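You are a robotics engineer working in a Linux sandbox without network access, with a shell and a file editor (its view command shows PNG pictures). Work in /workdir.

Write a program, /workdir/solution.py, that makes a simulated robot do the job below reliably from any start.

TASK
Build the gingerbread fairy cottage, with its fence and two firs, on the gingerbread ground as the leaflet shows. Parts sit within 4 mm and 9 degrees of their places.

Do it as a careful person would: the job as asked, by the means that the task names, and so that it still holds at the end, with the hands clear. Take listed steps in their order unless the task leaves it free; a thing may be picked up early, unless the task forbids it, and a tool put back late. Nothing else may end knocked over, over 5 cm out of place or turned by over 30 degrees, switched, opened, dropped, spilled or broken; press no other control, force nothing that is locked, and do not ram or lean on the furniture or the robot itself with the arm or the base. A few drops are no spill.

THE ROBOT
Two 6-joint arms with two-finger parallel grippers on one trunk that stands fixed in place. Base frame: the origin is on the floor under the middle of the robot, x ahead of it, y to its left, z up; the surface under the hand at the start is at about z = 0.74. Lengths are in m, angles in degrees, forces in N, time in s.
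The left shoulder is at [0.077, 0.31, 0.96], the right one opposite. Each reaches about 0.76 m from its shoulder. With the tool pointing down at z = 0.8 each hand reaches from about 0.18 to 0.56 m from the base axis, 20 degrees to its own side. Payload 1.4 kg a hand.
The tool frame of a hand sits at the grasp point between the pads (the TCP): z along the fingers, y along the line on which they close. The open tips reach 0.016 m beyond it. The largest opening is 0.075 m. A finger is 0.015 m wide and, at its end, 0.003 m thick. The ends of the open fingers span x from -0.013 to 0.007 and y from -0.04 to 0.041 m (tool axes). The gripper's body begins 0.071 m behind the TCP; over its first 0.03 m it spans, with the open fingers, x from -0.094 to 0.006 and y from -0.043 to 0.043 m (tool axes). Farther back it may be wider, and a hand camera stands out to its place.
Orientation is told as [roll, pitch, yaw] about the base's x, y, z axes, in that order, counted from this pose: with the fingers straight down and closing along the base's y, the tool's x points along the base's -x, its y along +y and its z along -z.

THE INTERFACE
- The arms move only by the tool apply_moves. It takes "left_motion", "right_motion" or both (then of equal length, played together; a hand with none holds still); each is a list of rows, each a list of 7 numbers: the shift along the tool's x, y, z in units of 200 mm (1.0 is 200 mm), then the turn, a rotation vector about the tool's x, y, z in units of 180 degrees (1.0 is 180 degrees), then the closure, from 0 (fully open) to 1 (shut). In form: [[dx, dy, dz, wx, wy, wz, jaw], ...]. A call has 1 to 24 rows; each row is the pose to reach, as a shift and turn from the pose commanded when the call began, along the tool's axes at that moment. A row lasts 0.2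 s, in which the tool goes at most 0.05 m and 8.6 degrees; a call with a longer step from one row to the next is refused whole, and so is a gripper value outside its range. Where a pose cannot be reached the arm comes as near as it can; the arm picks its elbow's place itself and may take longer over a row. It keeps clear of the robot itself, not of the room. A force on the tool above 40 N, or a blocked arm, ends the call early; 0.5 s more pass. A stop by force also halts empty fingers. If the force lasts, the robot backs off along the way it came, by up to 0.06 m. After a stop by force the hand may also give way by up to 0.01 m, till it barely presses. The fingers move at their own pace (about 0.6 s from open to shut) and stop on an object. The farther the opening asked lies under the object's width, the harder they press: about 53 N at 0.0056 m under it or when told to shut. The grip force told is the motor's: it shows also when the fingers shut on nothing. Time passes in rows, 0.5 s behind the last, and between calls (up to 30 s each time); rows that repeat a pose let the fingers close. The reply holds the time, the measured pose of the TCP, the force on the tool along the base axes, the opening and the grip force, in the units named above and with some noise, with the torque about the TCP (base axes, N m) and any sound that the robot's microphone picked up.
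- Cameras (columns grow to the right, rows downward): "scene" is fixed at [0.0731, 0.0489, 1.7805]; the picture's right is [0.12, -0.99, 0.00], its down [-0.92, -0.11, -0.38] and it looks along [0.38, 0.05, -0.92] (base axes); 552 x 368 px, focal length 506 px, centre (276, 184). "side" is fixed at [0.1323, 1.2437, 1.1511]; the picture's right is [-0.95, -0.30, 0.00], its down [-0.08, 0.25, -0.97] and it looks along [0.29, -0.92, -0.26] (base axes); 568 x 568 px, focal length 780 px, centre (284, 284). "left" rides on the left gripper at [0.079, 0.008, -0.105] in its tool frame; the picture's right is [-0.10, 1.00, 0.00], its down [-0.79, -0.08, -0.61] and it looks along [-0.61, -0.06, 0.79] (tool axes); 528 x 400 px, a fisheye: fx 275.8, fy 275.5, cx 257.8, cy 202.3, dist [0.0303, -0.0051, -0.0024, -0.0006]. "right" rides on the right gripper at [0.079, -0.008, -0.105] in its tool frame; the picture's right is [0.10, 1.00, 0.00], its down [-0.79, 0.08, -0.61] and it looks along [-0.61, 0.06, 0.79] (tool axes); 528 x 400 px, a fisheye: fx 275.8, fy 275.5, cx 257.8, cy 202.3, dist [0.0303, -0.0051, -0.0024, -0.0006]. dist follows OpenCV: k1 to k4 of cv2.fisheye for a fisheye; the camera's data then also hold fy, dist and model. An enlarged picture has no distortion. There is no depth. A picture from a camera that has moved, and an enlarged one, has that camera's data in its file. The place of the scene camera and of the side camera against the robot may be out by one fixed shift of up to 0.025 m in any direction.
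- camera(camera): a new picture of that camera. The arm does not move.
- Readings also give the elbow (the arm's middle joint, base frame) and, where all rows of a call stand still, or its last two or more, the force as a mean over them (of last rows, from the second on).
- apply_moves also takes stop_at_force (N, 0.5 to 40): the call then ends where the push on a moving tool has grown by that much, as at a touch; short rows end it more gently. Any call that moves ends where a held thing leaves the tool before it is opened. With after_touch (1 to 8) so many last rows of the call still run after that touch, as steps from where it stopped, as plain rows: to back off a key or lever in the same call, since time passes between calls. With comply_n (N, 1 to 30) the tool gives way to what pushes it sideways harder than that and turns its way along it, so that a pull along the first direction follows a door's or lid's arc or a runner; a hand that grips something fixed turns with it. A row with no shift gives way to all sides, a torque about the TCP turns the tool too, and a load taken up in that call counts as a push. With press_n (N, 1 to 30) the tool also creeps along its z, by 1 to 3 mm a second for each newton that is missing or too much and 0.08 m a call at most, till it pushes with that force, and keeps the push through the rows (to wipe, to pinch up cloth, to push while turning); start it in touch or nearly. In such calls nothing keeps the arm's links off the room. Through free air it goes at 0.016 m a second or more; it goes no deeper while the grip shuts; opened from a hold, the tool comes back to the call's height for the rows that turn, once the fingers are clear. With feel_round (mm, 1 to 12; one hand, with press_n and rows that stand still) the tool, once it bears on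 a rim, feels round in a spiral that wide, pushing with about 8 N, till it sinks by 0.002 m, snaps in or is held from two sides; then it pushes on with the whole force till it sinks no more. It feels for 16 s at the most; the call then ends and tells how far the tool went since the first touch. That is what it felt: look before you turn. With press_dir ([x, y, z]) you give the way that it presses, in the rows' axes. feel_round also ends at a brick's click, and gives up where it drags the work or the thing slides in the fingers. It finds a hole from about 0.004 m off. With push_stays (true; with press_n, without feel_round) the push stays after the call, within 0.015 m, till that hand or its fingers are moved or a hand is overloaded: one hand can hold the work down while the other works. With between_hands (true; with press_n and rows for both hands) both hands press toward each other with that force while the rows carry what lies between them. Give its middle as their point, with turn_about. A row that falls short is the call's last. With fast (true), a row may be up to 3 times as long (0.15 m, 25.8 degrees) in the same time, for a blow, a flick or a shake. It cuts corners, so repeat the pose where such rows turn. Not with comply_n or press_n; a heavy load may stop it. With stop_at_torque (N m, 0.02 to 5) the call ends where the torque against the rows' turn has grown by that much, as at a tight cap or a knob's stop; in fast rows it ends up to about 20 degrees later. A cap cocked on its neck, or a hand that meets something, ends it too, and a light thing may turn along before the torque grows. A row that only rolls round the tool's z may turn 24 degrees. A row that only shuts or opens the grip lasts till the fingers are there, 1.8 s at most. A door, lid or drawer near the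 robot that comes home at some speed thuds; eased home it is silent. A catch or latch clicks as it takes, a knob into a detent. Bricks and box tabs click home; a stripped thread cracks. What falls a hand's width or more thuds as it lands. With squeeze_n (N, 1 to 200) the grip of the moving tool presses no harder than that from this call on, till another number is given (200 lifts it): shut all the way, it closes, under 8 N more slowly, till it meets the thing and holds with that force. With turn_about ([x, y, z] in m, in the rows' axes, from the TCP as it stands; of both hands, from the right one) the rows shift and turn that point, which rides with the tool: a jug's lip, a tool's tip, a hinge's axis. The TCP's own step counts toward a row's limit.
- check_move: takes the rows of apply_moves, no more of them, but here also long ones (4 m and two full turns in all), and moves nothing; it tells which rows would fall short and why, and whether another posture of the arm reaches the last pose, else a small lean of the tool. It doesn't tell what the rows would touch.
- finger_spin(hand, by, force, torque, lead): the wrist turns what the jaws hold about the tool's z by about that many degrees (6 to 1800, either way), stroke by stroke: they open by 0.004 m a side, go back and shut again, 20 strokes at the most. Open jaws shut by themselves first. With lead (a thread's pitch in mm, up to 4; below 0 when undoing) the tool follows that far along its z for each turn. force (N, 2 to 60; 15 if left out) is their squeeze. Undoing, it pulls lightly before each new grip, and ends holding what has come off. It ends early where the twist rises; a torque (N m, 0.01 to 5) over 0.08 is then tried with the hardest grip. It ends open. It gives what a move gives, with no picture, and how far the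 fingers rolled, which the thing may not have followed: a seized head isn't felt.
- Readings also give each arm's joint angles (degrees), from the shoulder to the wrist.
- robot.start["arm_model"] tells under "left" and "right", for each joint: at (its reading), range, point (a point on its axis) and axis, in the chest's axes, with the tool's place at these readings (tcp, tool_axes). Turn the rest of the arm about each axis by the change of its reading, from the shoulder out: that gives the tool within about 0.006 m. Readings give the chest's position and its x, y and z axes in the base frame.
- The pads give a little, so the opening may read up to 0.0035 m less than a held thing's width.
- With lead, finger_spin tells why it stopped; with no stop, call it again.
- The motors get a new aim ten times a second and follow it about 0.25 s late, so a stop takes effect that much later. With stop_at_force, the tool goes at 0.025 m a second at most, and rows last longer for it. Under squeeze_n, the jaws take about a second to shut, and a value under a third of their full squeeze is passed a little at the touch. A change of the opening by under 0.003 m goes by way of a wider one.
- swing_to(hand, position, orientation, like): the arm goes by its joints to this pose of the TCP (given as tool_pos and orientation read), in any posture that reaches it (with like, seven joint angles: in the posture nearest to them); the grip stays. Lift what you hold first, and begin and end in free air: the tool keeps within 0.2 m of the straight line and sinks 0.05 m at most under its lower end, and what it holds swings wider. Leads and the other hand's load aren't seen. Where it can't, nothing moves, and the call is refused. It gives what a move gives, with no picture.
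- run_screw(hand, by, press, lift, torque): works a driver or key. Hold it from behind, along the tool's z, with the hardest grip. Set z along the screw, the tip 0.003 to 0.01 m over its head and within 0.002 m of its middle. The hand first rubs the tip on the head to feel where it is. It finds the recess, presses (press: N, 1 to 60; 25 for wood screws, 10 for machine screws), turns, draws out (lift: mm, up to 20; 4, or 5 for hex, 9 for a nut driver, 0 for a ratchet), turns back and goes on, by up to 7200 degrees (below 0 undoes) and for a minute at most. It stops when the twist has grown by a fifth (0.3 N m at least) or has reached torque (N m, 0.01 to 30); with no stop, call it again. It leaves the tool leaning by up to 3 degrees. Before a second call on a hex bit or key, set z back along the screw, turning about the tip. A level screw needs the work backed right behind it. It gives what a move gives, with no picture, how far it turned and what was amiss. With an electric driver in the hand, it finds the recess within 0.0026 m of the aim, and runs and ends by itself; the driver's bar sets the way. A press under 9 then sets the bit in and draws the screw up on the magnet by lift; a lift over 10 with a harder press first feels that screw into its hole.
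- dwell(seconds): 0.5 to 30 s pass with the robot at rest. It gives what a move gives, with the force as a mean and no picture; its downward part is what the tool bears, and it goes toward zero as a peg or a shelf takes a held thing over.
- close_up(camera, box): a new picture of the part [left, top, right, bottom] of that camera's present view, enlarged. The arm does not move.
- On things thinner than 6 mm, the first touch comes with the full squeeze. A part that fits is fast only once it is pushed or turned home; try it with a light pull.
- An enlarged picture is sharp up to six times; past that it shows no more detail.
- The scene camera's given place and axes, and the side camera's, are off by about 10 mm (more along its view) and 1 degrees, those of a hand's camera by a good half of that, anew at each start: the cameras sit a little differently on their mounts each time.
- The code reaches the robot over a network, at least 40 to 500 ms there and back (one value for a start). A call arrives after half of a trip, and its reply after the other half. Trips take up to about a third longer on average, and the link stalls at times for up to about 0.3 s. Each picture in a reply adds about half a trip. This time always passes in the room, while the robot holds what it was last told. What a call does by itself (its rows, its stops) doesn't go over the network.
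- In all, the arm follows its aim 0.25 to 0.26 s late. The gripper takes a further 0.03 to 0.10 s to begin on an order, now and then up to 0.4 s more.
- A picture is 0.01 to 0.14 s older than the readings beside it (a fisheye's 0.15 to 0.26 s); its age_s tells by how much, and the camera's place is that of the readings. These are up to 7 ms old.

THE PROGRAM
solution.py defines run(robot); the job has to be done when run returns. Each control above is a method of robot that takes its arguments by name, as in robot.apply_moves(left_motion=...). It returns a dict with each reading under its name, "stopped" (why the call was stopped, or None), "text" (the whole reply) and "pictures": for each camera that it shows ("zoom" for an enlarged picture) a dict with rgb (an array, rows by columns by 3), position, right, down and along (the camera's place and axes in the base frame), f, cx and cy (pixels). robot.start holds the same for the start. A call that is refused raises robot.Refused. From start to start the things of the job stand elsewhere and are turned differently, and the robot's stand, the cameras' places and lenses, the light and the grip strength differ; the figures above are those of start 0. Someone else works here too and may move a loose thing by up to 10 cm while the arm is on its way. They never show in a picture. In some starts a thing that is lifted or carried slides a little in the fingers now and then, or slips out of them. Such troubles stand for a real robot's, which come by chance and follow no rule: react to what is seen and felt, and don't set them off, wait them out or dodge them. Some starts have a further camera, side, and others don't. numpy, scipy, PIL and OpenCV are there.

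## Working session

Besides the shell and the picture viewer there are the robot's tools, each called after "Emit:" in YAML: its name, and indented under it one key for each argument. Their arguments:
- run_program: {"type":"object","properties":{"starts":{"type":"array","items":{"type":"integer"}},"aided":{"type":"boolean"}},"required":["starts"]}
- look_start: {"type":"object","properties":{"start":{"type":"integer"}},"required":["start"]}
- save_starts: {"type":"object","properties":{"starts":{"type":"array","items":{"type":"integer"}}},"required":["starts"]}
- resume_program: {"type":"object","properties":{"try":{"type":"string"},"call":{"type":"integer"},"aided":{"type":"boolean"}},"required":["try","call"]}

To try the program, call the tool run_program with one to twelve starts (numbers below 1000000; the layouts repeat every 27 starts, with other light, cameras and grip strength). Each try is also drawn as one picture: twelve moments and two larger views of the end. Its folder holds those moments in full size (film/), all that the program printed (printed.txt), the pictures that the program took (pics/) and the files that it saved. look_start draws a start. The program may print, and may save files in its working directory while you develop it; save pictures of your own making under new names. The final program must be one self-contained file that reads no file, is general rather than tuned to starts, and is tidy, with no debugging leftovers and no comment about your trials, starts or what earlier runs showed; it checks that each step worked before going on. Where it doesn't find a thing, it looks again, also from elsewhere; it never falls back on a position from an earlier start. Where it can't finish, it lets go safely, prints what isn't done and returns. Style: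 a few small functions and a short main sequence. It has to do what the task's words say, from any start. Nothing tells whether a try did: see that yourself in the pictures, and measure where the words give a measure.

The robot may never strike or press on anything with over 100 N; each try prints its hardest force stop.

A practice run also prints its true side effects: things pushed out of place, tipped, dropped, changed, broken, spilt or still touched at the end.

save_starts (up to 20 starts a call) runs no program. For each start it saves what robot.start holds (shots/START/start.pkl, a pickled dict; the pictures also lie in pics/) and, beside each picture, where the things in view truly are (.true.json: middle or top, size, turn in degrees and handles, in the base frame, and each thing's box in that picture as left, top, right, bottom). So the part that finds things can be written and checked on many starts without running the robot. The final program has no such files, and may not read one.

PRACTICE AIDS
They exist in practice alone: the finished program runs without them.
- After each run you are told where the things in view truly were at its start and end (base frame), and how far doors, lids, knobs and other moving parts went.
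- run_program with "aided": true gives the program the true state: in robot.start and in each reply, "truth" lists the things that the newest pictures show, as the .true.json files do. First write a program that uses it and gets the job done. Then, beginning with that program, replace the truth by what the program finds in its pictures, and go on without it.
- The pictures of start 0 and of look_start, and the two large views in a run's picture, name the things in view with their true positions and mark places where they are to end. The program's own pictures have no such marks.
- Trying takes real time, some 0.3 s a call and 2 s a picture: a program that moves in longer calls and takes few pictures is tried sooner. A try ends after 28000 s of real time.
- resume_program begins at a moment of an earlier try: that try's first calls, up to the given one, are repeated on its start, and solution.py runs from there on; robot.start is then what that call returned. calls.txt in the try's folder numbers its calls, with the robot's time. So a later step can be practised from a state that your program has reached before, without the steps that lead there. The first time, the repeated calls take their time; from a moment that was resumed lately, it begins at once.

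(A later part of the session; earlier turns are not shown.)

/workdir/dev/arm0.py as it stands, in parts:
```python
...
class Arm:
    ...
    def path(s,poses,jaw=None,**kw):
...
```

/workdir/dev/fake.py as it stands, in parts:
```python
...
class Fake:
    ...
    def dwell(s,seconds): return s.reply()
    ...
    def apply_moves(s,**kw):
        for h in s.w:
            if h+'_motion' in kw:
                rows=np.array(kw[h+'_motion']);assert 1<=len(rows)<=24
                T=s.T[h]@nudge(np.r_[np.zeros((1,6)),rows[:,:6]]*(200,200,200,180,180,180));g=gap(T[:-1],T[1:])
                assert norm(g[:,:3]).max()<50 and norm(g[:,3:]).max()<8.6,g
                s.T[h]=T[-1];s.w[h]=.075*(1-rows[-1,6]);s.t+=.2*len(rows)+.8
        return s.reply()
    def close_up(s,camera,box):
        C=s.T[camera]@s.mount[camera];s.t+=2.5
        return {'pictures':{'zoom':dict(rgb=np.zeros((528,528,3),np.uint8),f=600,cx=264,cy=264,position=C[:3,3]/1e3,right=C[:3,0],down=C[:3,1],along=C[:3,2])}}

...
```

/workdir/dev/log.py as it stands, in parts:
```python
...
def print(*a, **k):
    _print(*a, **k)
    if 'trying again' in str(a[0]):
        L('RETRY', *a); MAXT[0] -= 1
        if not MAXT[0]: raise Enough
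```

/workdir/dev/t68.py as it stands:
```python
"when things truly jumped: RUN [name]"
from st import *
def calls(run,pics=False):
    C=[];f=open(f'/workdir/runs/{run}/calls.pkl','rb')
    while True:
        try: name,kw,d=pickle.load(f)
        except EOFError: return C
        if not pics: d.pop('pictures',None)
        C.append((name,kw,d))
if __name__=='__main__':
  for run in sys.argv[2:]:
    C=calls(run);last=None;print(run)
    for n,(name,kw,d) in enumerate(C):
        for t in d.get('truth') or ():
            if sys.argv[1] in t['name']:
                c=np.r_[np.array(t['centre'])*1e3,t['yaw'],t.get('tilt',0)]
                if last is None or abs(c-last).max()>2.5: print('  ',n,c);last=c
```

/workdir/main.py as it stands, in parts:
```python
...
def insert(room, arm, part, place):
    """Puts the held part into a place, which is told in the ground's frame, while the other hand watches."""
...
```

```bash
cd /workdir && ./lg 029_start31 "^ 464.*TRUE" 200 | head -75 | cut -c1-175; python - <<'EOF'
import sys; sys.path.insert(0,'dev')
from hs import *
C=calls('029_start31');last=None
for n,(name,kw,d) in enumerate(C):
    for t in d.get('truth') or ():
        if 'window' in t['name'] and n>300:
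            c=np.r_[np.array(t['centre'])*1e3,t['yaw'],t.get('tilt',0)]
            if last is None or abs(c-last).max()>1.1: print('  ',n,c);last=c
EOF
```

```text
 464 1222 TRUE door[0 1 0.]t0 wind[1 1 0.]t0 door[-1 0 0.]t0 fenc[0 1 0.]t0 wall[1 1 0.]t0 wall[1 2 0.]t0
 464 1222 STATE built door
 468 1234 measure True [468, 466] doorway gable [0.57 0.59] moved [2.3 0 2 -0.5 -0.1 -0.4] ground [0.66 0.57] moved [-0.1 -3 0.5 0 -0.1 -0.]
 468 1234 seated doorway gable True [0.8 0.7 -0.6 -0.3 -0.2 -0.3]
 468 1234 seated doorway gable True [0.8 0.7 -0.6 -0.3 -0.2 -0.3]
 468 1234 STATE checked doorway gable
 472 1243 measure True [472, 470] window gable [0.81 0.68] moved [-2.2 0.2 0.7 0.2 0 -0.2] ground [0.6 0.73] moved [0 0.7 0.2 0 0 0.1]
 472 1243 seated window gable True [-1.2 0.4 1 0 -0.2 -0.1]
 472 1243 seated window gable True [-1.2 0.4 1 0 -0.2 -0.1]
 472 1243 STATE checked window gable
 474 1248 measure True [474] roof [0.78] moved [0.7 -1.1 1.4 0.2 0 0.]
 474 1248 plan roof left w18 tips [-1.1 -0.6 9.1] z [-0.47 -0.27 -0.84] cost 2.7;
 477 1258 measure True [474, 477] roof [0.78 0.74] moved [0.5 0.8 -0.6 -0.1 -0.1 -0.1]
 480 1265 stroke passed 0.3 sq 30.2/0 tool [0.9 0.4 0.3 0 -0.2 -0.1] F [0.0, -0.3, 0.4]
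 481 1269 clasp 18 -> 17.0 8.4
 486 1283 measure True [485, 486] roof [0.41 0.59] moved [-1.4 -0.8 0.8 -0.8 0.3 0.9] ground [0.61 0.69] moved [-2.6 3.2 -1.4 0.1 0.1 -0.]
 488 1289 stroke passed -0.8 sq 17.0/8 load [-0.9 -1.5 2 -0.2 0.4 0.2] F [-0.9, 1.0, 0.0]
 489 1293 stroke passed -1.0 sq 17.0/8 load [-0.6 -0.4 2 -0.1 0.3 0.3] F [-1.3, 1.4, 0.6]
 490 1296 stroke passed -1.0 sq 17.0/9 load [0 -0.5 1.5 -0.3 0.2 -0.2] F [0.1, -1.0, 1.2]
 490 1296 lay_on True [0 -0.5 1.5 -0.3 0.2 -0.2] F [0.1, -1.0, 1.2]
 492 1296 measure True [491, 492] roof [0.39 0.6] moved [0.7 0.3 0.6 -0.9 -0.9 -0.2] ground [0.61 0.73] moved [0.5 -0.9 0 0 0 -0.1]
 492 1296 seated roof True [1.4 -0.7 1.8 -1.1 -0.7 -0.3]
 492 1296 seated roof True [1.4 -0.7 1.8 -1.1 -0.7 -0.3]
 496 1305 let_go left 24
 498 1305 measure True [497, 498] roof [0.6 0.71] moved [-1.6 -0.2 0.8 0.8 0.4 -0.1] ground [0.6 0.71] moved [1.1 -0.4 0.6 -0.1 0 -0.2]
 498 1305 seated roof True [0.2 -1.1 1.4 -0.2 -0.3 -0.2]
 498 1305 TRUE door[0 1 0.]t0 wind[1 2 0.]t0 door[-1 0 0.]t0 fenc[0 1 0.]t0 wall[0 1 0.]t0 wall[1 2 0.]t0 roof[2 1 1.]t45
 498 1305 STATE built roof
 503 1320 measure True [503, 501] roof [0.72 0.72] moved [-0.3 0.8 1.3 0 0.2 -0.] ground [0.85 0.75] moved [1.7 -1 0.6 0 0 0.]
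 503 1320 seated roof True [0.6 -1.3 1.1 -0.2 -0.2 -0.2]
 503 1320 seated roof True [0.6 -1.3 1.1 -0.2 -0.2 -0.2]
 503 1320 STATE checked roof
 505 1324 measure True [505] roof [0.81] moved [2.9 1.7 1.5 0.5 0.2 0.1]
 505 1324 plan roof left w18 tips [0 0 5.5] z [0 0 -1.] cost 0.8;
 508 1333 measure True [505, 508] roof [0.81 0.79] moved [-0.7 0.1 -1.6 -0.3 -0.2 -0.3]
 511 1341 stroke passed 0.9 sq 29.8/0 tool [0.4 -0.5 0.9 0 0.1 -0.] F [0.7, -0.1, 0.9]
 512 1344 clasp 18 -> 17.1 7.9
 517 1356 measure True [516, 517] roof [0.64 0.71] moved [-0.1 -0.1 1.9 -0.2 -0.2 -0.1] ground [0.71 0.67] moved [-1.4 1.2 -0.6 0.1 0 -0.]
 519 1362 stroke passed -0.5 sq 17.1/8 load [-1.1 -1.3 -0.4 -0.3 0 -0.3] F [-0.4, 1.1, 4.7]
 520 1365 stroke passed -0.7 sq 17.1/8 load [-0.8 -0.8 0.2 -0.1 0.1 -0.1] F [-1.4, 1.4, 1.6]
 520 1365 lay_on True [-0.8 -0.8 0.2 -0.1 0.1 -0.1] F [-1.4, 1.4, 1.6]
 522 1365 measure True [521, 522] roof [0.62 0.68] moved [-0.1 0 0.2 0 0 -0.2] ground [0.69 0.67] moved [-0.5 -0.1 0 0 0 0.1]
 522 1365 seated roof True [-0.9 -0.7 0 0.2 0 -0.3]
 522 1365 seated roof True [-0.9 -0.7 0 0.2 0 -0.3]
 526 1374 let_go left 24
 528 1374 measure True [527, 528] roof [0.67 0.7] moved [0.5 -0.4 0.7 -0.2 0.1 0.1] ground [0.74 0.62] moved [-0.8 1.4 0 0 0 0.1]
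 528 1374 seated roof True [-1.2 0.1 0.1 0.1 0.1 -0.2]
 528 1374 TRUE door[0 1 0.]t0 wind[1 1 0.]t0 door[-1 0 0.]t0 fenc[0 1 0.]t0 wall[0 1 0.]t0 wall[1 2 0.]t0 roof[2 1 1.]t45 roof[-1 1 1.]t45
 528 1374 STATE built roof
 532 1385 measure True [532, 530] roof [0.73 0.79] moved [-1.3 0.3 -2.2 0.3 -0.1 -0.1] ground [0.8 0.76] moved [2.3 -1.1 -0.8 0 0.1 -0.2]
 532 1385 seated roof True [-1.1 -0.4 0.1 0.3 0 -0.2]
 532 1385 seated roof True [-1.1 -0.4 0.1 0.3 0 -0.2]
 532 1385 STATE checked roof
 534 1390 measure True [534] ridge roll [0.44] moved [-15.7 -12 18.9 -6.4 28.5 -25.1]
 534 1390 plan ridge roll left w13 tips [0 -2.6 -40.7] z [0 -0.97 -0.26] cost 4.4;
 537 1402 measure False [534, 537] ridge roll [0.39 0.01] moved [0 0 0 0 0 -0.]
 537 1402 approach TROUBLE the ridge roll is no longer where it was
 537 1402 carry_in TROUBLE the ridge roll is no longer where it was
 537 1402 RETRY the ridge roll is no longer where it was; trying again
 539 1408 measure True [539] ground [0.73] moved [-0.9 0 0.6 -0.1 -0.2 0.2]
 541 1413 measure True [541] ridge roll [0.48] moved [16.2 -15.3 20.8 -21.9 -27.6 10.9]
 541 1413 plan ridge roll left w13 tips [0 -2.6 -0.7] z [0 -0.97 -0.26] cost 3.5;
 543 1419 measure True [541, 543] ridge roll [0.66 0.64] moved [-2.2 6.4 -4.2 -8.9 -4.7 0.5]
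 546 1427 stroke passed 2.1 sq 24.4/0 tool [-0.4 -0.8 2.1 -0.1 0.2 0.2] F [-7.9, 1.2, 0.8]
 551 1439 clasp 13 -> 10.8 2.6
 556 1449 measure True [555, 556] ridge roll [0.29 0.53] moved [-0.6 0 -13.1 -1.6 0.5 21.3] ground [0.57 0.69] moved [0.1 0.1 -0.8 0 0.1 -0.2]
 558 1457 stroke passed -0.8 sq 10.8/3 load [-1.6 0.9 0.2 0.1 -0.2 -0.5] F [-0.3, -0.2, 1.6]
 559 1460 stroke passed -2.1 sq 10.8/2 load [2 2.2 -1.2 0.3 0.1 0.5] F [2.0, -0.8, 2.7]
 560 1464 stroke passed -2.8 sq 10.8/3 load [1.2 2.8 -0.3 -0.1 0 0.2] F [-0.8, 0.4, 2.4]
 560 1464 lay_on False [1.2 5.8 -0.3 -0.1 0 0.2] F [-0.8, 0.4, 2.4]
 563 1466 measure True [562, 563] ridge roll [0.34 0.51] moved [0.1 0.1 0.3 -0.1 -0.1 0.] ground [0.51 0.64] moved [-0.9 -0.6 0.2 0 0 0.1]
 565 1472 stroke passed -0.1 sq 10.8/2 load [-1.5 0 0.7 -0.4 0 -0.4] F [0.1, -0.6, 0.7]
 566 1476 stroke passed -1.8 sq 10.8/2 load [1.5 1.9 -0.8 0.4 0 0.3] F [1.0, -0.9, 1.7]
 567 1479 stroke passed -1.1 sq 10.8/2 load [-1.3 1.1 0.3 -0.2 0.1 -0.5] F [0.6, 1.0, 2.0]
 567 1479 lay_on True [-1.3 4.1 0.3 -0.2 0.1 -0.5] F [0.6, 1.0, 2.0]
   301 [486. 116. 822. -90.   2.]
   302 [486. 114. 823. -90.   2.]
   303 [487. 115. 815. -90.   0.]
   598 [489. 114. 815. -89.   2.]
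```

```bash
cd /workdir && ./lg 029_start31 "^ 569 " 200 | head -60 | cut -c1-200; cat runs/029_start31/printed.txt | tail -12
```

```text
 569 1479 measure False [568, 569] ridge roll [0.01 0.32] moved [0 0 0 0 0 -0.] ground [0.52 0.65] moved [0 0 0 0 0 0.]
 571 1485 measure False [571, 568, 569] ridge roll [0.1 0.08 0.45] moved [0 0 0 0 0 -0.] ground [0.77 0.52 0.65] moved [0 0 0 0 0 0.]
 573 1491 measure False [573, 571, 568, 569] ridge roll [0.02 0.11 0.09 0.47] moved [0 0 0 0 0 -0.] ground [0.69 0.77 0.52 0.63] moved [0 0 0 0 0 0.]
 573 1491 seated ridge roll True [-0.8 4.1 0.6 -0.1 0.1 -0.]
 577 1500 let_go left 18
 579 1500 measure False [578, 579] ridge roll [0 0.19] moved [0 0 0 0 0 -0.] ground [0.69 0.67] moved [0 0 0 0 0 0.]
 581 1507 measure False [581, 578, 579] ridge roll [0.02 0.09 0.45] moved [0 0 0 0 0 -0.] ground [0.74 0.69 0.67] moved [0 0 0 0 0 0.]
 583 1514 measure False [583, 581, 578, 579] ridge roll [0 0.06 0.02 0.41] moved [0 0 0 0 0 -0.] ground [0.52 0.74 0.68 0.66] moved [0 0 0 0 0 0.]
 583 1514 TRUE door[1 1 0.]t0 wind[1 2 0.]t1 door[-1 0 0.]t0 fenc[0 1 0.]t0 wall[1 1 0.]t0 wall[1 2 0.]t0 roof[3 2 1.]t45 roof[-1 2 1.]t45 ridg[-1 0 -2.]t151
 585 1521 measure True [585] ground [0.78] moved [-0.1 0.8 1.3 0 -0.1 0.1]
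 589 1535 measure False [589, 587] ridge roll [0.36 0.35] moved [0 0 0 0 0 -0.] ground [0.77 0.56] moved [0 0 0 0 0 0.]
 591 1541 measure True [591, 589, 587] ridge roll [0.36 0.43 0.64] moved [-1.8 -0.6 1.3 0.2 -0.2 0.5] ground [0.8 0.78 0.54] moved [-0.1 0.1 0.2 0.1 0.1 -0.1]
 591 1541 seated ridge roll False [-2.4 2 2.6 0 0 0.]
 591 1541 seated ridge roll False [-2.4 2 2.6 0 0 0.]
 591 1541 plan ridge roll left w13 tips [0.2 -0.9 -0.6] z [0.19 -0.84 -0.5] cost 4.6;
 594 1551 measure True [591, 589, 587, 594] ridge roll [0.25 0.41 0.62 0.53] moved [1.9 -4.5 -2.6 -0.3 -0.3 -0.]
 597 1558 stroke passed 1.0 sq 24.6/0 tool [0 -0.2 1 0 0 -0.2] F [-0.8, 0.6, 0.0]
 611 1592 clasp 13 -> 17.2 0.0
 615 1599 let_go left 25
 615 1599 carry_in TROUBLE the fingers missed the ridge roll
 615 1599 RETRY the fingers missed the ridge roll; trying again
 617 1602 measure True [617] ground [0.79] moved [1.5 -0.4 -1.5 -0.1 0 -0.1]
 621 1612 measure True [621, 619] ridge roll [0.39 0.64] moved [-1.8 2.8 -4.1 0.5 0.5 0.] ground [0.76 0.68] moved [-2.1 1.7 0.9 0.1 0 0.3]
 621 1612 seated ridge roll False [-1.8 0.9 -3.1 0.2 0 0.]
 621 1612 seated ridge roll False [-1.8 0.9 -3.1 0.2 0 0.]
 621 1612 plan ridge roll left w13 tips [0.6 -2.5 -20.7] z [0.22 -0.94 -0.26] cost 4.9;
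 623 1620 measure True [621, 619, 623] ridge roll [0.44 0.42 0.68] moved [1.8 -3.1 -1 -0.4 -0.1 0.]
 626 1627 stroke passed 1.0 sq 25.2/0 tool [-0.1 -0.2 1 -0.1 0 0.1] F [-1.0, -0.5, 1.0]
 640 1659 clasp 13 -> 16.9 0.1
 644 1666 let_go left 25
 644 1666 carry_in TROUBLE the fingers missed the ridge roll
 644 1666 RETRY the fingers missed the ridge roll; trying again
 646 1668 measure True [646] ground [0.79] moved [3.5 -2.3 -0.9 -0.1 -0.1 -0.3]
 650 1677 measure True [650, 648] ridge roll [0.41 0.38] moved [-1.7 4.4 3 0.4 0.1 0.] ground [0.8 0.75] moved [-2.9 0.6 1.3 0.1 -0.1 0.3]
 650 1677 seated ridge roll False [-1.8 1.9 -2.8 0.2 0 -0.]
 650 1677 seated ridge roll False [-1.8 1.9 -2.8 0.2 0 -0.]
 650 1677 plan ridge roll left w13 tips [0.6 -2.5 -0.7] z [0.22 -0.94 -0.26] cost 4.5;
 652 1684 measure True [650, 648, 652] ridge roll [0.44 0.42 0.69] moved [3.2 -3.8 -2.9 -0.3 -0.3 0.]
 655 1691 stroke passed 1.2 sq 24.7/0 tool [0.4 0 1.2 -0.1 -0.1 -0.1] F [-1.2, 0.2, 1.2]
 668 1723 clasp 13 -> 13.0 2.5
 669 1725 carry_in TROUBLE the ridge roll slipped out of the left hand
 669 1725 RETRY the ridge roll slipped out of the left hand; trying again
 671 1728 measure True [671] ground [0.7] moved [0.8 -2.1 -0.1 -0.1 0.1 0.]
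 675 1739 measure False [675, 673] ridge roll [0.29 0.26] moved [0 0 0 0 0 0.] ground [0.67 0.59] moved [0 0 0 0 0 0.]
 677 1746 measure False [677, 675, 673] ridge roll [0.09 0.03 0.35] moved [0 0 0 0 0 0.] ground [0.72 0.67 0.61] moved [0 0 0 0 0 0.]
 679 1752 measure True [679, 677, 675, 673] ridge roll [0.28 0.67 0.47 0.69] moved [2.5 -27.6 -0.3 0.7 -0.3 0.7] ground [0.81 0.77 0.68 0.61] moved [1.1 2.1 -0.7 0.1 0.2 -0.3]
 679 1752 seated ridge roll False [-0.8 -0.2 -5.4 0 0 0.]
 679 1752 seated ridge roll False [-0.8 -0.2 -5.4 0 0 0.]
 679 1752 plan ridge roll left w13 tips [0 -2.6 -0.7] z [0 -0.97 -0.26] cost 2.7;
 681 1759 measure True [679, 677, 675, 673, 681] ridge roll [0.34 0.13 0.49 0.35 0.7] moved [-0.7 -1 -0.4 -0.1 0 -0.]
 684 1766 stroke passed 1.4 sq 25.0/0 tool [0 -1.6 1.4 -0.2 -0.1 0.1] F [-0.5, -0.1, 0.5]
 698 1799 clasp 13 -> 16.4 0.0
 702 1806 let_go left 50
 702 1806 carry_in TROUBLE the fingers missed the ridge roll
 702 1806 RETRY the fingers missed the ridge roll; trying again
 704 1809 measure True [704] ground [0.79] moved [0.2 1 -1 -0.1 -0.1 0.2]
 708 1820 measure True [708, 706] ridge roll [0.5 0.34] moved [-1.5 2.5 -1.6 0.1 0 0.] ground [0.86 0.77] moved [-1.1 -0.8 0.9 0 0 -0.1]
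 708 1820 seated ridge roll False [-1.7 1.5 -7.1 0.1 -0.1 -0.]
 708 1820 seated ridge roll False [-1.7 1.5 -7.1 0.1 -0.1 -0.]
 708 1820 plan ridge roll left w13 tips [0 -1 -0.6] z [0 -0.87 -0.5] cost 3.6;
the fingers missed the ridge roll; trying again
the ridge roll is no longer where it was; trying again
the fingers missed the ridge roll; trying again
the fingers missed the ridge roll; trying again
the ridge roll slipped out of the left hand; trying again
the fingers missed the ridge roll; trying again
the ridge roll slipped out of the left hand; trying again
the fingers missed the ridge roll; trying again
the fingers missed the ridge roll; trying again
end t=1993 calls=781 cpu=381 built=8 door[-0.  1.  0.]t0 wind[0. 4. 0.]t3 door[-1.  1.  0.]t0 fenc[-0.  1.  0.]t0 wall[1. 1. 0.]t0 wall[-0.  3.  0.]t0 roof[2. 6. 1.]t45 roof[-2.  7.  1.]t45 ridg[-1. 11. -2.]t147
```

```bash
cd /workdir && ls -t dev/exp*.py | head -3; cat $(ls -t dev/exp*.py | head -1); cat runs/031_start35/printed.txt | head -60; cat runs/030_start35/printed.txt | head -40
```

```text
dev/exp27.py
dev/exp26.py
dev/exp25.py
import pickle
def run(robot):
    def go(op, rows, **k):
        r = robot.apply_moves(right_motion=[[0, 0, 0, 0, 0, 0, 1 - o / 75] for o in (op if isinstance(op, list) else [op] * rows)], **k)
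        return f"{r['right_width'] * 1e3:.1f}/{r['right_finger_force']:.1f}" + ('S' if r['stopped'] else '')
    def dw(t):
        r = robot.dwell(seconds=t); return f"{r['right_width'] * 1e3:.1f}/{r['right_finger_force']:.1f}"
    def pic():
        r = robot.close_up(camera='right', box=[198, 130, 338, 270])
        return [(t['centre'], t['size'], t['tilt']) for t in r['truth'] if 'roll' in t['name']]
    print(pic())
    print(go(10.3, 10, squeeze_n=7), dw(1), dw(5), pic())
    print(go(17, 3), pic())
    for o in 12.2, 11.2, 10.3:
        print(o, go(o, 10, squeeze_n=7), go(17, 3))
    print(pic())
12.2 13.3/0.1 13.3/0.0 17.2/0.0
11.75 13.0/0.0 16.2/0.0 17.4/0.1
11.3 10.4/5.1 11.3/2.2 17.2/0.0
10.85 11.0/1.9 10.9/2.6 17.0/0.1
10.4 10.1/2.4 10.1/2.6 17.2/0.1
10.3 10.1/1.9 10.1/2.0 17.4/0.0
10.3 9.6/0.0 9.6/0.2 16.5/0.0
10.3 9.4/0.1 9.4/0.0 17.6/0.1
24.5/0.2 11.8/0.1 24.7/0.1 10.6/0.1
[([0.289, -0.143, 0.761], [0.013, 0.12, 0.013], 19)]
10.2/6.2 10.2/6.0 10.2/6.3 [([0.289, -0.144, 0.761], [0.013, 0.12, 0.013], 19)]
17.0/0.0 [([0.289, -0.144, 0.761], [0.013, 0.12, 0.013], 19)]
12.2 12.9/0.1 16.9/0.0
11.2 11.6/1.4 17.6/0.0
10.3 11.9/5.9S 17.0/0.1
[([0.289, -0.144, 0.761], [0.013, 0.12, 0.013], 19)]
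```

```bash
cd /workdir && head -3 runs/031_start35/calls.txt; tail -3 runs/031_start35/calls.txt; ls runs/031_start35; cat dev/exp26.py | head -20; ./lg 029_start35 "." 170 | grep -n -i "roll\|clasp 13" | head -30; tail -22 solution.py; cat dev/resume.py build.sh mk.sh
```

```text
1 0.9 s swing_to
2 2.6 s apply_moves
3 3.5 s swing_to
114 273.2 s apply_moves
115 274.4 s apply_moves
116 277.9 s apply_moves
calls.txt
film
film.png
printed.txt
solution.py
MAXT[0] = 99
def bring_near(room): pass
def assemble(room):
    def close(arm, pre, op, sq, rows=8):
        stop = ''
        if pre: arm.opening = pre; arm.play([arm.aim] * 2, squeeze_n=200)
        arm.opening = op
        try: arm.play([arm.aim] * rows, squeeze_n=sq)
        except Trouble as e: stop = 'STOP'
        a = f'{arm.width:.1f}/{arm.squeeze:.1f}{stop}'
        return a
    def z(room, arm, part):
        snap(room, arm, part.centre, 70)
        return min(SPY.truth, key=lambda t: norm(np.array(t['centre']) * 1e3 - part.centre))['centre'][2] * 1e3
    def trial(part, ways, variants, wide, rise):
        try:
            views = locate(room, part)
            hold = cheapest(holds(room, part, part.T, 10 * Z, ways), part); arm = hold.arm
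            room.park(room.other(arm))
            approach(room, arm, hold.grip, part, views)
41: 64 151 pose ridge roll [64] [293.6 -140.7 744.9] 2.02 0.84
42: 66 154 pose ridge roll [64, 66] [288.1 -140.4 758.2] 1.93 0.81
43: 66 154 identify ridge roll True left 1
59: 82 211 measure True [82] ridge roll [0.84] moved [-3.6 3.1 -1.6 0.4 -0.2 0.1]
60: 85 215 measure True [82, 85] ridge roll [0.84 0.84] moved [1.5 0.7 0.2 0.1 0.1 -0.]
62: 102 248 clasp 13 -> 17.2 0.0
64: 106 253 RETRY the fingers missed the ridge roll; trying again
76: 108 285 measure True [108] ridge roll [0.75] moved [-2.6 -0.5 0.1 -0.7 0.1 -0.]
77: 110 287 measure True [108, 110] ridge roll [0.75 0.82] moved [0.8 -0.5 -0.8 -0.5 -0.2 0.1]
79: 127 321 clasp 13 -> 17.5 0.1
81: 131 326 RETRY the fingers missed the ridge roll; trying again
93: 133 358 measure True [133] ridge roll [0.81] moved [0.1 -0.3 0.4 -0.3 -0.3 0.1]
94: 135 360 measure True [133, 135] ridge roll [0.83 0.83] moved [-0.3 -0.3 0.1 0 0.1 -0.]
96: 152 394 clasp 13 -> 17.2 0.0
98: 156 399 RETRY the fingers missed the ridge roll; trying again
110: 158 429 measure True [158] ridge roll [0.72] moved [0.3 -0.3 0.5 0.3 -0.1 0.]
111: 160 432 measure True [158, 160] ridge roll [0.72 0.81] moved [0.4 1 -0.7 0.6 0.4 -0.1]
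113: 177 464 clasp 13 -> 16.4 0.0
115: 181 470 RETRY the fingers missed the ridge roll; trying again
321: 482 1031 measure True [482] ridge roll [0.71] moved [-1.8 0.6 0.6 -0.6 -0.3 0.1]
322: 482 1031 plan ridge roll left w13 tips [-0.6 -2.5 0.7] z [-0.22 -0.94 0.26] cost 3.9;
323: 485 1039 measure True [482, 485] ridge roll [0.71 0.74] moved [2.7 -1.6 0.1 -0.1 0.1 -0.]
325: 502 1072 clasp 13 -> 16.7 0.0
327: 506 1078 carry_in TROUBLE the fingers missed the ridge roll
328: 506 1078 RETRY the fingers missed the ridge roll; trying again
330: 510 1085 measure True [510] ridge roll [0.82] moved [0.7 -1.3 1.5 -0.5 0 0.]
331: 510 1085 plan ridge roll left w13 tips [-0.6 -2.5 0.7] z [-0.22 -0.94 0.26] cost 4.0;
332: 513 1094 measure True [510, 513] ridge roll [0.83 0.75] moved [-1 0.4 -0.8 0.3 0.1 -0.]
334: 530 1126 clasp 13 -> 17.2 0.1
336: 534 1132 carry_in TROUBLE the fingers missed the ridge roll
import pickle
def run(robot):
    def go(op, rows, **k):
        r = robot.apply_moves(right_motion=[[0, 0, 0, 0, 0, 0, 1 - o / 75] for o in (op if isinstance(op, list) else [op] * rows)], **k)
        return f"{r['right_width'] * 1e3:.1f}/{r['right_finger_force']:.1f}" + ('S' if r['stopped'] else '')
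    def dw(t):
        r = robot.dwell(seconds=t); return f"{r['right_width'] * 1e3:.1f}/{r['right_finger_force']:.1f}"
    def pic():
        r = robot.close_up(camera='right', box=[198, 130, 338, 270])
        return [(t['centre'], t['size'], t['tilt']) for t in r['truth'] if 'roll' in t['name']]
    for o in 12.2, 11.75, 11.3, 10.85, 10.4, 10.3, 10.3, 10.3:
        print(o, go(o, 10, squeeze_n=7), dw(1), go(17, 3))
    print(go(25, 3), go(10.3, 10, squeeze_n=7), go(25, 3), go(10.3, 10, squeeze_n=7))
_s = pickle.load(open(f'/workdir/runs/{RESUME[0]}/state{RESUME[1]}.pkl', 'rb'))
_first = pickle.load(open(f'/workdir/runs/{RESUME[0]}/calls.pkl', 'rb'))[2]
_init2 = Room.__init__
def _init3(self, robot):
    robot.n = RESUME[1]
    robot.start = {**_first, **robot.start, 'truth': _first.get('truth'), 'pictures': {n: a['lens'] for n, a in zip(('left', 'right'), _s['arms'])}}
    _init2(self, robot); restore(self, _s)
Room.__init__ = _init3
def learn_arms(room, lead): pass
def glimpse(robot): pass
if _s['parts'][0]['T'] is not None:
    def survey(room): pass
if _s['parts'][0]['place'] is not None:
    def allot(room): pass
    def bring_near(room): pass
    for _p in _s['parts']:
        _p['place'] = next(pl for st in LEAFLET for _, pl, _ in st if np.allclose(pl, _p['place']))
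#!/bin/bash
# build.sh [dev appendix...] : main.py = src/*.py ; solution.py = main.py (+ appendix)
cd /workdir; cat src/*.py > main.py
if [ "$1" = none ]; then exit; fi
cat main.py $@ > solution.py
#!/bin/bash
cd /workdir; ./build.sh dev/rec.py dev/log.py "$@"; cd dev; python3 smoke.py 2>&1 | tail -5
```

```bash
cd /workdir && cat > solution.py <<'EOF'
def run(robot):
    def go(op, rows, **k):
        r = robot.apply_moves(right_motion=[[0, 0, 0, 0, 0, 0, 1 - op / 75]] * rows, **k)
        return f"{r['right_width'] * 1e3:.1f}/{r['right_finger_force']:.1f}" + ('S' if r['stopped'] else '')
    def dw(t):
        r = robot.dwell(seconds=t); return f"{r['right_width'] * 1e3:.1f}/{r['right_finger_force']:.1f}"
    def pic():
        r = robot.close_up(camera='right', box=[198, 130, 338, 270])
        return [(t['centre'], t['size'], t['tilt']) for t in r['truth'] if 'roll' in t['name']]
    for o in 11, 11, 11, 11, 11, 11, 10.5, 10.5, 10.5, 11, 11:
        print(o, go(14.5, 3, squeeze_n=200), go(o, 3), dw(1), go(o, 3), go(19, 2))
    print(pic())
EOF
sed -n 86,90p runs/031_start35/calls.txt
```

```text
86 216.8 s apply_moves
87 218.0 s apply_moves
88 220.1 s apply_moves
89 224.0 s apply_moves
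90 225.6 s dwell
```

Emit:
resume_program:
  try: "029_start35"
  call: 88
  aided: true

```text
start 35: the program ran to its end; ended at 294 s after 56 calls; force stops 0; side effects: hut ridge broken; picture: runs/032_start35/film.png
truly, at the start (base frame, m): gingerbread ground middle [0.476, 0.065, 0.751], turned -93.0 degrees; doorway gable middle [0.515, 0.381, 0.811], turned -100.0 degrees; window gable middle [0.564, 0.373, 0.811], turned -100.0 degrees; cottage door middle [0.476, -0.213, 0.775], turned -100.0 degrees; cottage fence middle [0.46, -0.308, 0.771], turned -100.0 degrees; cottage wall middle [0.412, 0.399, 0.776], turned -100.0 degrees; forked fir half middle [0.524, -0.231, 0.788], turned -100.0 degrees; pointed fir half middle [0.573, -0.239, 0.792], turned -100.0 degrees; cottage wall middle [0.461, 0.391, 0.776], turned -100.0 degrees; forked fir half middle [0.506, -0.333, 0.788], turned -100.0 degrees; pointed fir half middle [0.555, -0.342, 0.792], turned -100.0 degrees; cottage roof middle [0.284, 0.369, 0.76], turned -155.0 degrees; cottage roof middle [0.255, 0.217, 0.76], turned -176.0 degrees; wafer ridge roll middle [0.289, -0.143, 0.761], turned -78.0 degrees; moss brownie middle [0.338, -0.48, 0.758], turned -90.0 degrees; marble roof board middle [0.284, 0.331, 0.744], turned -91.0 degrees
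truly, at the end (base frame, m): gingerbread ground middle [0.476, 0.065, 0.751], turned -93.0 degrees; doorway gable middle [0.515, 0.381, 0.811], turned -100.0 degrees; window gable middle [0.564, 0.373, 0.811], turned -100.0 degrees; cottage door middle [0.476, -0.213, 0.775], turned -100.0 degrees; cottage fence middle [0.46, -0.308, 0.771], turned -100.0 degrees; cottage wall middle [0.412, 0.399, 0.776], turned -100.0 degrees; forked fir half middle [0.524, -0.231, 0.788], turned -100.0 degrees; pointed fir half middle [0.573, -0.239, 0.792], turned -100.0 degrees; cottage wall middle [0.461, 0.391, 0.776], turned -100.0 degrees; forked fir half middle [0.506, -0.333, 0.788], turned -100.0 degrees; pointed fir half middle [0.555, -0.342, 0.792], turned -100.0 degrees; cottage roof middle [0.284, 0.369, 0.76], turned -155.0 degrees; cottage roof middle [0.255, 0.217, 0.76], turned -176.0 degrees; wafer ridge roll middle [0.289, -0.144, 0.761], turned -78.0 degrees; marble wafer board middle [0.282, -0.192, 0.748], turned -79.0 degrees; fir drying rack middle [0.515, -0.282, 0.749], turned -100.0 degrees
11 14.4/0.1 11.3/0.2 11.3/0.1 11.3/0.0 18.5/0.1
11 14.7/0.0 10.9/0.0 10.9/0.1 10.9/0.1 18.9/0.1
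11 14.8/0.1 10.5/0.2 10.5/0.1 10.5/0.2 19.1/0.0
11 14.8/0.1 10.8/0.1 10.8/0.1 10.8/0.0 18.5/0.0
11 15.0/0.0 10.9/0.1 10.9/0.2 10.9/0.0 18.7/0.1
11 14.6/0.2 11.0/0.1 11.0/0.1 11.0/0.0 18.7/0.0
10.5 14.7/0.1 10.5/0.0 10.5/0.1 10.5/0.0 18.9/0.0
10.5 15.0/0.1 10.8/0.1 10.8/0.0 10.8/0.0 18.8/0.1
10.5 14.7/0.1 10.7/0.1 10.7/0.1 10.7/0.1 18.7/0.1
11 14.9/0.1 10.8/0.1 10.8/0.1 10.8/0.2 18.8/0.1
11 14.7/0.0 10.7/0.1 10.7/0.0 10.7/0.1 18.7/0.0
[([0.289, -0.144, 0.761], [0.013, 0.12, 0.013], 19)]
```

```bash
cd /workdir && sed -n 20,60p dev/exp26.py; cat runs/028_start6/printed.txt | cut -c1-200 | head -60; for r in runs/027*; do echo $r; cut -c1-200 $r/printed.txt | head -20; done
```

```text
            approach(room, arm, hold.grip, part, views)
        except Trouble as e: return L('EXP', part.shape.name, e)
        T = arm.tool(arm.aim); out = ''
        try:
            for k, v in enumerate(variants):
                out += f' {v}:' * (k == 0 or v != variants[k - 1]) + ' ' + close(arm, *v)
                if k == len(variants) - 1 or v != variants[k + 1]:
                    z0 = z(room, arm, part); arm.slide(shift(z=rise) @ T, pace=0.25, rest=2); out += f' up{z(room, arm, part) - z0:.0f}'; arm.slide(T, pace=0.25, rest=2)
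                arm.opening = wide; arm.play([arm.aim] * 2, squeeze_n=200)
        except Trouble as e: out += str(e)
        L('EXP', part.shape.name[:4], arm.name[0], out)
        arm.jaws(hold.grip.opening); arm.slide(T @ pose(hold.grip.out * 45))
    roll = next(p for p in room.parts if p.shape is ROLL)
    trial(roll, grips(ROLL), [v for v in [(14.5, 11.2, 200), (14, 10.6, 200), (13.5, 10, 200), (0, 0, 1, 14), (0, 0, 2, 12)] for _ in range(2)], 18, 10)
    V = [(9.2, 6, 200), (8.7, 5.5, 200), (0, 0, 1, 14), (0, 0, 2, 12), (8.3, 5, 200), (9, 0, 1, 10)]
    for k, n in enumerate((2, 4, 5, 9, 3, 10)):
        part = room.parts[n]
        trial(part, [g for g in grips(part.shape) if g.width == 7], [V[k]] * 3 + [V[0]] + [V[(k + 1) % 6]] * 2 + [V[0]], 19, 7)
fast ('11.5/0.0(1.0s)', '11.5', '11.5') ('11.4/0.0(0.8s)', '11.4', '11.4') ('11.3/0.1(1.0s)', '11.3', '11.3') ('11.5/0.0(0.8s)', '11.5', '11.5')
3mm ('11.3/0.0(1.4s)', '11.3') ('11.1/0.1(1.3s)', '11.1') ('11.1/0.1(0.8s)', '11.1') ('11.6/0.0(0.8s)', '11.6')
ramp still ('11.2/0.0(5.3s)', '11.2') ('11.8/0.0(5.2s)', '11.8') ('11.6/0.1(4.6s)', '11.6') ('11.3/0.0(5.2s)', '11.3')
ramp shift ('11.4/0.0(5.7s)', '11.4') ('11.0/0.2(5.4s)', '11.0') ('11.8/0.0(5.2s)', '11.8') ('10.8/0.0(5.1s)', '10.8')
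ramp shift2 ('12.1/0.0(4.7s)', '12.1') ('11.9/0.0(5.0s)', '11.9') ('11.5/0.0(4.6s)', '11.5') ('11.9/0.1(4.9s)', '11.9')
steps still 14.0/0.1(1.0s) 14.0/0.1(1.0s) 12.7/0.0(1.5s) 12.7/0.0(1.1s) 11.3/0.1(1.5s) 11.3/0.1(1.0s) 10.2/0.0(1.5s)
steps shift 14.1/0.1(1.0s) 13.0/0.1(1.2s) 13.0/0.1(1.0s) 12.1/0.1(1.6s) 12.1/0.1(1.0s) 12.1/0.1(1.0s) 11.0/0.1(1.2s)
steps shift2 13.8/0.1(1.0s) 12.4/0.0(1.6s) 12.4/0.0(1.0s) 12.4/0.0(1.0s) 11.8/0.2(1.0s) 11.8/0.0(1.0s) 10.4/0.1(1.5s)
slow7 ('11.2/0.0(2.9s)', '11.2') ('10.3/0.1(2.6s)', '10.3') ('14.3/0.1(3.1s)', '12.5') ('10.4/0.0(2.6s)', '10.4')
slow7 1row ('12.4/0.0(2.1s)', '12.4') ('12.3/0.0(2.1s)', '15.0') ('11.8/0.1(1.4s)', '11.8')
t: 180.5
left_tool_pos: [0.2773, 0.4375, 0.9621]
left_orientation: [0.4, 0.1, -0.1]
left_contact_force: [1.8, 2.0, 1.3]
left_mean force: [-0.62, -0.11, -0.25]
left_moment: [-0.01, 0.01, -0.07]
left_width: 0.0136
left_finger_force: 0.4
left_joint angles: [-27.5, 5.1, 0.0, 103.4, 71.4, 90.4, -27.5]
left_elbow: [0.0983, 0.3198, 1.2247]
right_tool_pos: [0.2403, -0.4808, 1.0163]
right_orientation: [-0.7, 0.0, -0.4]
right_contact_force: [-0.9, 0.1, 0.1]
right_mean force: [0.18, 0.08, 0.42]
right_moment: [0.0, 0.01, 0.0]
right_width: 0.0749
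right_finger_force: 0.1
right_joint angles: [-38.6, 3.6, 0.0, 92.5, 83.4, 90.6, -38.2]
right_elbow: [0.0883, -0.3242, 1.2228]
left joints allow a turn about the tool's z of: [90.0, -150.0]
chest position: [-0.0, -0.0001, 0.96]
chest axes: [[1.0, 0.0, 0.0], [0.0, 1.0, 0.0], [0.0, 0.0, 1.0]]
runs/027_start13
end t=706 calls=348 cpu=98 built=0 
runs/027_start35
end t=706 calls=402 cpu=97 built=0 
runs/027_start38
end t=722 calls=401 cpu=100 built=0 
runs/027_start6
end t=701 calls=406 cpu=94 built=0 
```

```bash
cd /workdir && for r in runs/027*; do echo $r; grep EXP $r/log.txt | cut -c17-330; done; cat dev/t74.py
```

```text
runs/027_start13
 69 EXP ridge roll the ridge roll is no longer where it was
 79 EXP wall l  (9.2, 6, 200): 6.5/0.0 6.0/1.0 6.3/0.5 6.6/0.0 up0 (8.7, 5.5, 200): 5.7/4.7 6.1/3.2 up2 (9.2, 6, 200): 5.8/1.6 up0
 83 EXP fenc r  (8.7, 5.5, 200): 5.9/0.1STOP 5.5/2.5 6.2/0.1 up0 (9.2, 6, 200): 6.5/0.1 up0 (0, 0, 1, 14): 5.4/4.7 5.4/5.2 up7 (9.2, 6, 200): 5.7/2.3 up4
 90 EXP door r  (0, 0, 1, 14): 5.5/5.2 6.0/5.7 5.2/5.2 up6 (9.2, 6, 200): 6.7/0.0 up1 (0, 0, 2, 12): 4.6/5.9 4.7/5.6 up4 (9.2, 6, 200): 6.1/0.1 up0
 93 EXP fork r  (0, 0, 2, 12): 5.1/5.0 4.0/5.9 4.0/5.6 up2 (9.2, 6, 200): 5.7/0.1 up0 (8.3, 5, 200): 5.6/0.1 4.3/0.1 up0 (9.2, 6, 200): 6.4/0.0 up0
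 95 EXP wall l  (8.3, 5, 200): 6.4/9.9 5.3/2.7STOP 5.5/1.6 up3 (9.2, 6, 200): 5.6/0.8 up0 (9, 0, 1, 10): 4.8/5.2 4.6/4.4 up1 (9.2, 6, 200): 6.5/0.1 up0
 97 EXP fork r  (9, 0, 1, 10): 6.4/4.9 6.0/4.7 5.9/5.1 up5 (9.2, 6, 200): 6.5/0.1 6.1/0.1 6.8/0.0 6.4/2.7 up1
runs/027_start35
 66 EXP ridg r  (14.5, 11.2, 200): 11.6/1.7 11.5/1.5STOP up8 (14, 10.6, 200): 10.9/3.2 11.0/1.0 up0 (13.5, 10, 200): 10.3/0.0 10.1/0.1 up0 (0, 0, 1, 14): 7.3/38.9 7.5/43.1 up4 (0, 0, 2, 12): 7.2/37.7 8.1/6.0 up4the right arm was stopped: stopped in row 4 (right hand): the held thing left the tool; the commanded p
 78 EXP wall l  (9.2, 6, 200): 6.3/0.0 6.6/0.1 6.2/0.1 5.1/1.5 up3 (8.7, 5.5, 200): 5.3/0.7 5.5/1.3 up3 (9.2, 6, 200): 5.5/0.0 up2
 82 EXP fenc r  (8.7, 5.5, 200): 5.5/0.0STOP 5.2/4.0 5.4/2.4 up2 (9.2, 6, 200): 5.4/1.4 up1 (0, 0, 1, 14): 4.0/5.2 4.0/5.7 up5 (9.2, 6, 200): 5.5/0.0 up0
 89 EXP door r  (0, 0, 1, 14): 5.1/5.2 4.6/5.9 4.4/5.8 up5 (9.2, 6, 200): 6.1/0.0 up0 (0, 0, 2, 12): 3.9/20.7 4.7/6.4 up2 (9.2, 6, 200): 6.3/0.1 up0
 93 EXP fork r  (0, 0, 2, 12): 5.3/6.1 5.3/6.9 5.5/6.4 up3 (9.2, 6, 200): 6.8/0.1 up0 (8.3, 5, 200): 5.8/0.0 5.3/0.1 up0 (9.2, 6, 200): 5.7/0.1 up0
 95 EXP wall l  (8.3, 5, 200): 5.0/2.5STOP 5.6/0.7 5.2/5.7 up1 (9.2, 6, 200): 6.5/0.0 up0 (9, 0, 1, 10): 5.2/5.8 5.3/5.9 up6 (9.2, 6, 200): 6.1/0.3 up2
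 97 EXP fork r  (9, 0, 1, 10): 4.0/5.5 3.6/20.3 3.8/5.6 up6 (9.2, 6, 200): 4.8/0.0 6.2/0.0 6.6/0.1 6.4/0.0 up0
runs/027_start38
 69 EXP ridg r  (14.5, 11.2, 200): 10.7/0.1 10.7/0.0 up0 (14, 10.6, 200): 10.7/0.4 11.0/0.1 up0 (13.5, 10, 200): 9.2/1.0 10.2/0.2 up1 (0, 0, 1, 14): 0.1/45.4 0.1/0.1 up0 (0, 0, 2, 12): 0.3/45.5 0.0/0.0 up0
 81 EXP wall l  (9.2, 6, 200): 6.2/0.0 5.9/0.0 6.9/0.0 7.3/0.1 up0 (8.7, 5.5, 200): 5.8/0.0 5.2/1.9 up4 (9.2, 6, 200): 5.6/0.3 up3
 84 EXP fenc r  (8.7, 5.5, 200): 6.2/0.0STOP 6.0/0.1 5.0/0.6 up4 (9.2, 6, 200): 6.6/0.0 up0 (0, 0, 1, 14): 3.9/6.4 3.4/24.1 up5 (9.2, 6, 200): 5.2/0.1 up0
 91 EXP door r  (0, 0, 1, 14): 6.3/5.7 6.2/5.8 6.2/5.8 up6 (9.2, 6, 200): 6.4/2.1 up5 (0, 0, 2, 12): 5.8/6.7 6.0/6.6 up5 (9.2, 6, 200): 6.3/0.1 up0
 95 EXP fork r  (0, 0, 2, 12): 5.2/5.8 5.4/4.0 5.1/6.2 up4 (9.2, 6, 200): 5.8/0.0 up0 (8.3, 5, 200): 5.3/1.7 5.4/0.3 up1 (9.2, 6, 200): 5.6/0.6 up0
 98 EXP wall l  (8.3, 5, 200): 6.3/9.6 6.4/10.6 5.2/1.2STOP up7 (9.2, 6, 200): 5.5/0.1 up0 (9, 0, 1, 10): 3.4/5.4 3.9/4.8 up4 (9.2, 6, 200): 5.1/0.1 up0
 99 EXP fork r  (9, 0, 1, 10): 6.5/5.1 6.4/6.3 6.1/6.1 up4 (9.2, 6, 200): 6.3/1.1 6.2/3.3 6.6/0.0 6.8/0.1 up0
runs/027_start6
 65 EXP ridg r  (14.5, 11.2, 200): 11.5/2.5STOP 11.3/1.6 up7 (14, 10.6, 200): 10.9/3.3 10.5/1.8STOP up7 (13.5, 10, 200): 9.8/3.9STOP 9.1/1.3STOP up8 (0, 0, 1, 14): 10.0/2.4 6.4/5.3 up9 (0, 0, 2, 12): 6.2/5.4 7.3/1.5 up8
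 75 EXP wall l  (9.2, 6, 200): 6.6/3.8 6.7/3.4 5.9/0.8 7.1/0.0 up0 (8.7, 5.5, 200): 6.0/2.2 5.9/1.9 up3 (9.2, 6, 200): 5.9/1.4 up4
 79 EXP fenc r  (8.7, 5.5, 200): 6.9/7.5 5.7/3.0STOP 5.8/4.5 up2 (9.2, 6, 200): 6.1/0.2 up0 (0, 0, 1, 14): 5.7/5.4 5.4/5.2 up5 (9.2, 6, 200): 5.7/1.6 up2
 85 EXP door r  (0, 0, 1, 14): 5.6/5.8 4.8/5.2 4.9/5.4 up6 (9.2, 6, 200): 5.2/0.1 up2 (0, 0, 2, 12): 4.8/3.1 4.7/2.7 up3 (9.2, 6, 200): 5.4/0.4 up0
 89 EXP fork r  (0, 0, 2, 12): 5.3/5.6 5.7/5.8 5.6/5.9 up2 (9.2, 6, 200): 6.8/0.0 up0 (8.3, 5, 200): 5.4/5.2 5.6/7.0 up1 (9.2, 6, 200): 6.0/0.0 up0
 92 EXP wall l  (8.3, 5, 200): 5.5/2.5STOP 5.8/0.2 5.5/2.8 up6 (9.2, 6, 200): 6.4/0.1 up0 (9, 0, 1, 10): 4.7/4.8 4.7/5.5 up4 (9.2, 6, 200): 6.0/0.1 up0
 93 EXP fork r  (9, 0, 1, 10): 5.8/5.0 5.0/5.4 4.9/5.1 up2 (9.2, 6, 200): 6.2/0.0 6.1/0.0 5.9/0.1 6.7/0.0 up0
from hs import *
import re
for run in sys.argv[1:]:
    C=calls(run);L=open(f'/workdir/runs/{run}/log.txt').read().split('\n');print(run,{k for c in C for k in c[2] if 'sound' in k or 'hear' in k},{k for c in C for t in c[2].get('truth') or () if 'roll' in t['name'] for k in t})
    for n in [int(l.split()[0]) for l in L if 'clasp 13' in l]:
        out=[];k=n
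        while C[k][0]=='apply_moves' and (k==n or 'squeeze_n' in C[k][1] or 'squeeze_n' in C[k-1][1]): k-=1
        for k in range(k,n+1):
            name,kw,d=C[k]
            if 'squeeze_n' in kw:
                h=[x for x in kw if 'motion' in x][0][:-7]
                out.append(f"{d[h+'_width']*1e3:.1f}/{d[h+'_finger_force']:.1f}"+('S' if d['stopped'] else ''))
        t=true_at(C,n,'roll') or {'centre':[0,0,0]};print(' ',n,*out,t['centre'][2],t.get('tilt'))
```

```bash
cd /workdir && for r in runs/0{1[5-9],2[0-9]}_*; do if grep -q "clasp 13" $r/log.txt 2>/dev/null; then echo "$r: $(grep 'clasp 13' $r/log.txt | awk '{printf "%s:%s/%s ", $1, $(NF-1), $NF}')  | $(grep -A8 'def clasp' $r/solution.py | grep -o 'self.opening = .*\|squeeze_n=[0-9]*' | tr '\n' ' ')"; fi; done; grep -A16 "def clasp" runs/026_start8/solution.py
```

```text
runs/026_start13: 100:10.2/1.1 116:9.8/1.0 129:10.3/0.2 146:9.3/2.5   | self.opening = max(min(width - 3.3, 0.89 * width), 4) squeeze_n=7 
runs/026_start2: 93:10.2/6.0 571:9.7/6.3 594:9.2/5.0   | self.opening = max(min(width - 3.3, 0.89 * width), 4) squeeze_n=7 
runs/026_start3: 708:9.7/8.3   | self.opening = max(min(width - 3.3, 0.89 * width), 4) squeeze_n=7 
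runs/026_start4: 118:10.4/5.5   | self.opening = max(min(width - 3.3, 0.89 * width), 4) squeeze_n=7 
runs/026_start6: 358:9.8/6.1   | self.opening = max(min(width - 3.3, 0.89 * width), 4) squeeze_n=7 
runs/026_start8: 99:9.4/2.6 389:9.5/7.4 428:10.0/3.8 472:10.1/0.1 489:9.4/1.6   | self.opening = max(min(width - 3.3, 0.89 * width), 4) squeeze_n=7 
runs/029_start31: 137:16.6/0.0 238:10.6/2.4 551:10.8/2.6 611:17.2/0.0 640:16.9/0.1 668:13.0/2.5 698:16.4/0.0 718:12.5/2.7 748:17.1/0.0 777:17.7/0.2   | self.opening = opening 
runs/029_start35: 102:17.2/0.0 127:17.5/0.1 152:17.2/0.0 177:16.4/0.0 502:16.7/0.0 530:17.2/0.1 564:16.6/0.0 599:17.4/0.0   | self.opening = opening 
runs/029_start40: 103:11.1/2.7 402:16.8/0.1 430:16.9/0.1 457:8.8/3.1   | self.opening = opening 
    def clasp(self, width):
        """Shuts the fingers gently and only a little beyond the width, for the parts crush. Tells if they hold something.

        Where a part gives under them, the call ends early and is repeated.
        """
        self.opening = max(min(width - 3.3, 0.89 * width), 4)
        for _ in range(3):
            with contextlib.suppress(Trouble):
                self.play([self.aim] * 8, squeeze_n=7)
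                break
        return self.squeeze > 1.5 and self.width < width + 3

    def photo(self, target, radius):
        """An enlarged picture of a ball of space."""
        x, y, z = put(inv(self.T @ self.mount), target[None])[0]
        size = np.array(self.lens["rgb"].shape[1::-1])
        spot = self.lens["f"] * np.arctan2(np.hypot(x, y), z) * unit(np.array([x, y])) + (self.lens["cx"], self.lens["cy"])
```

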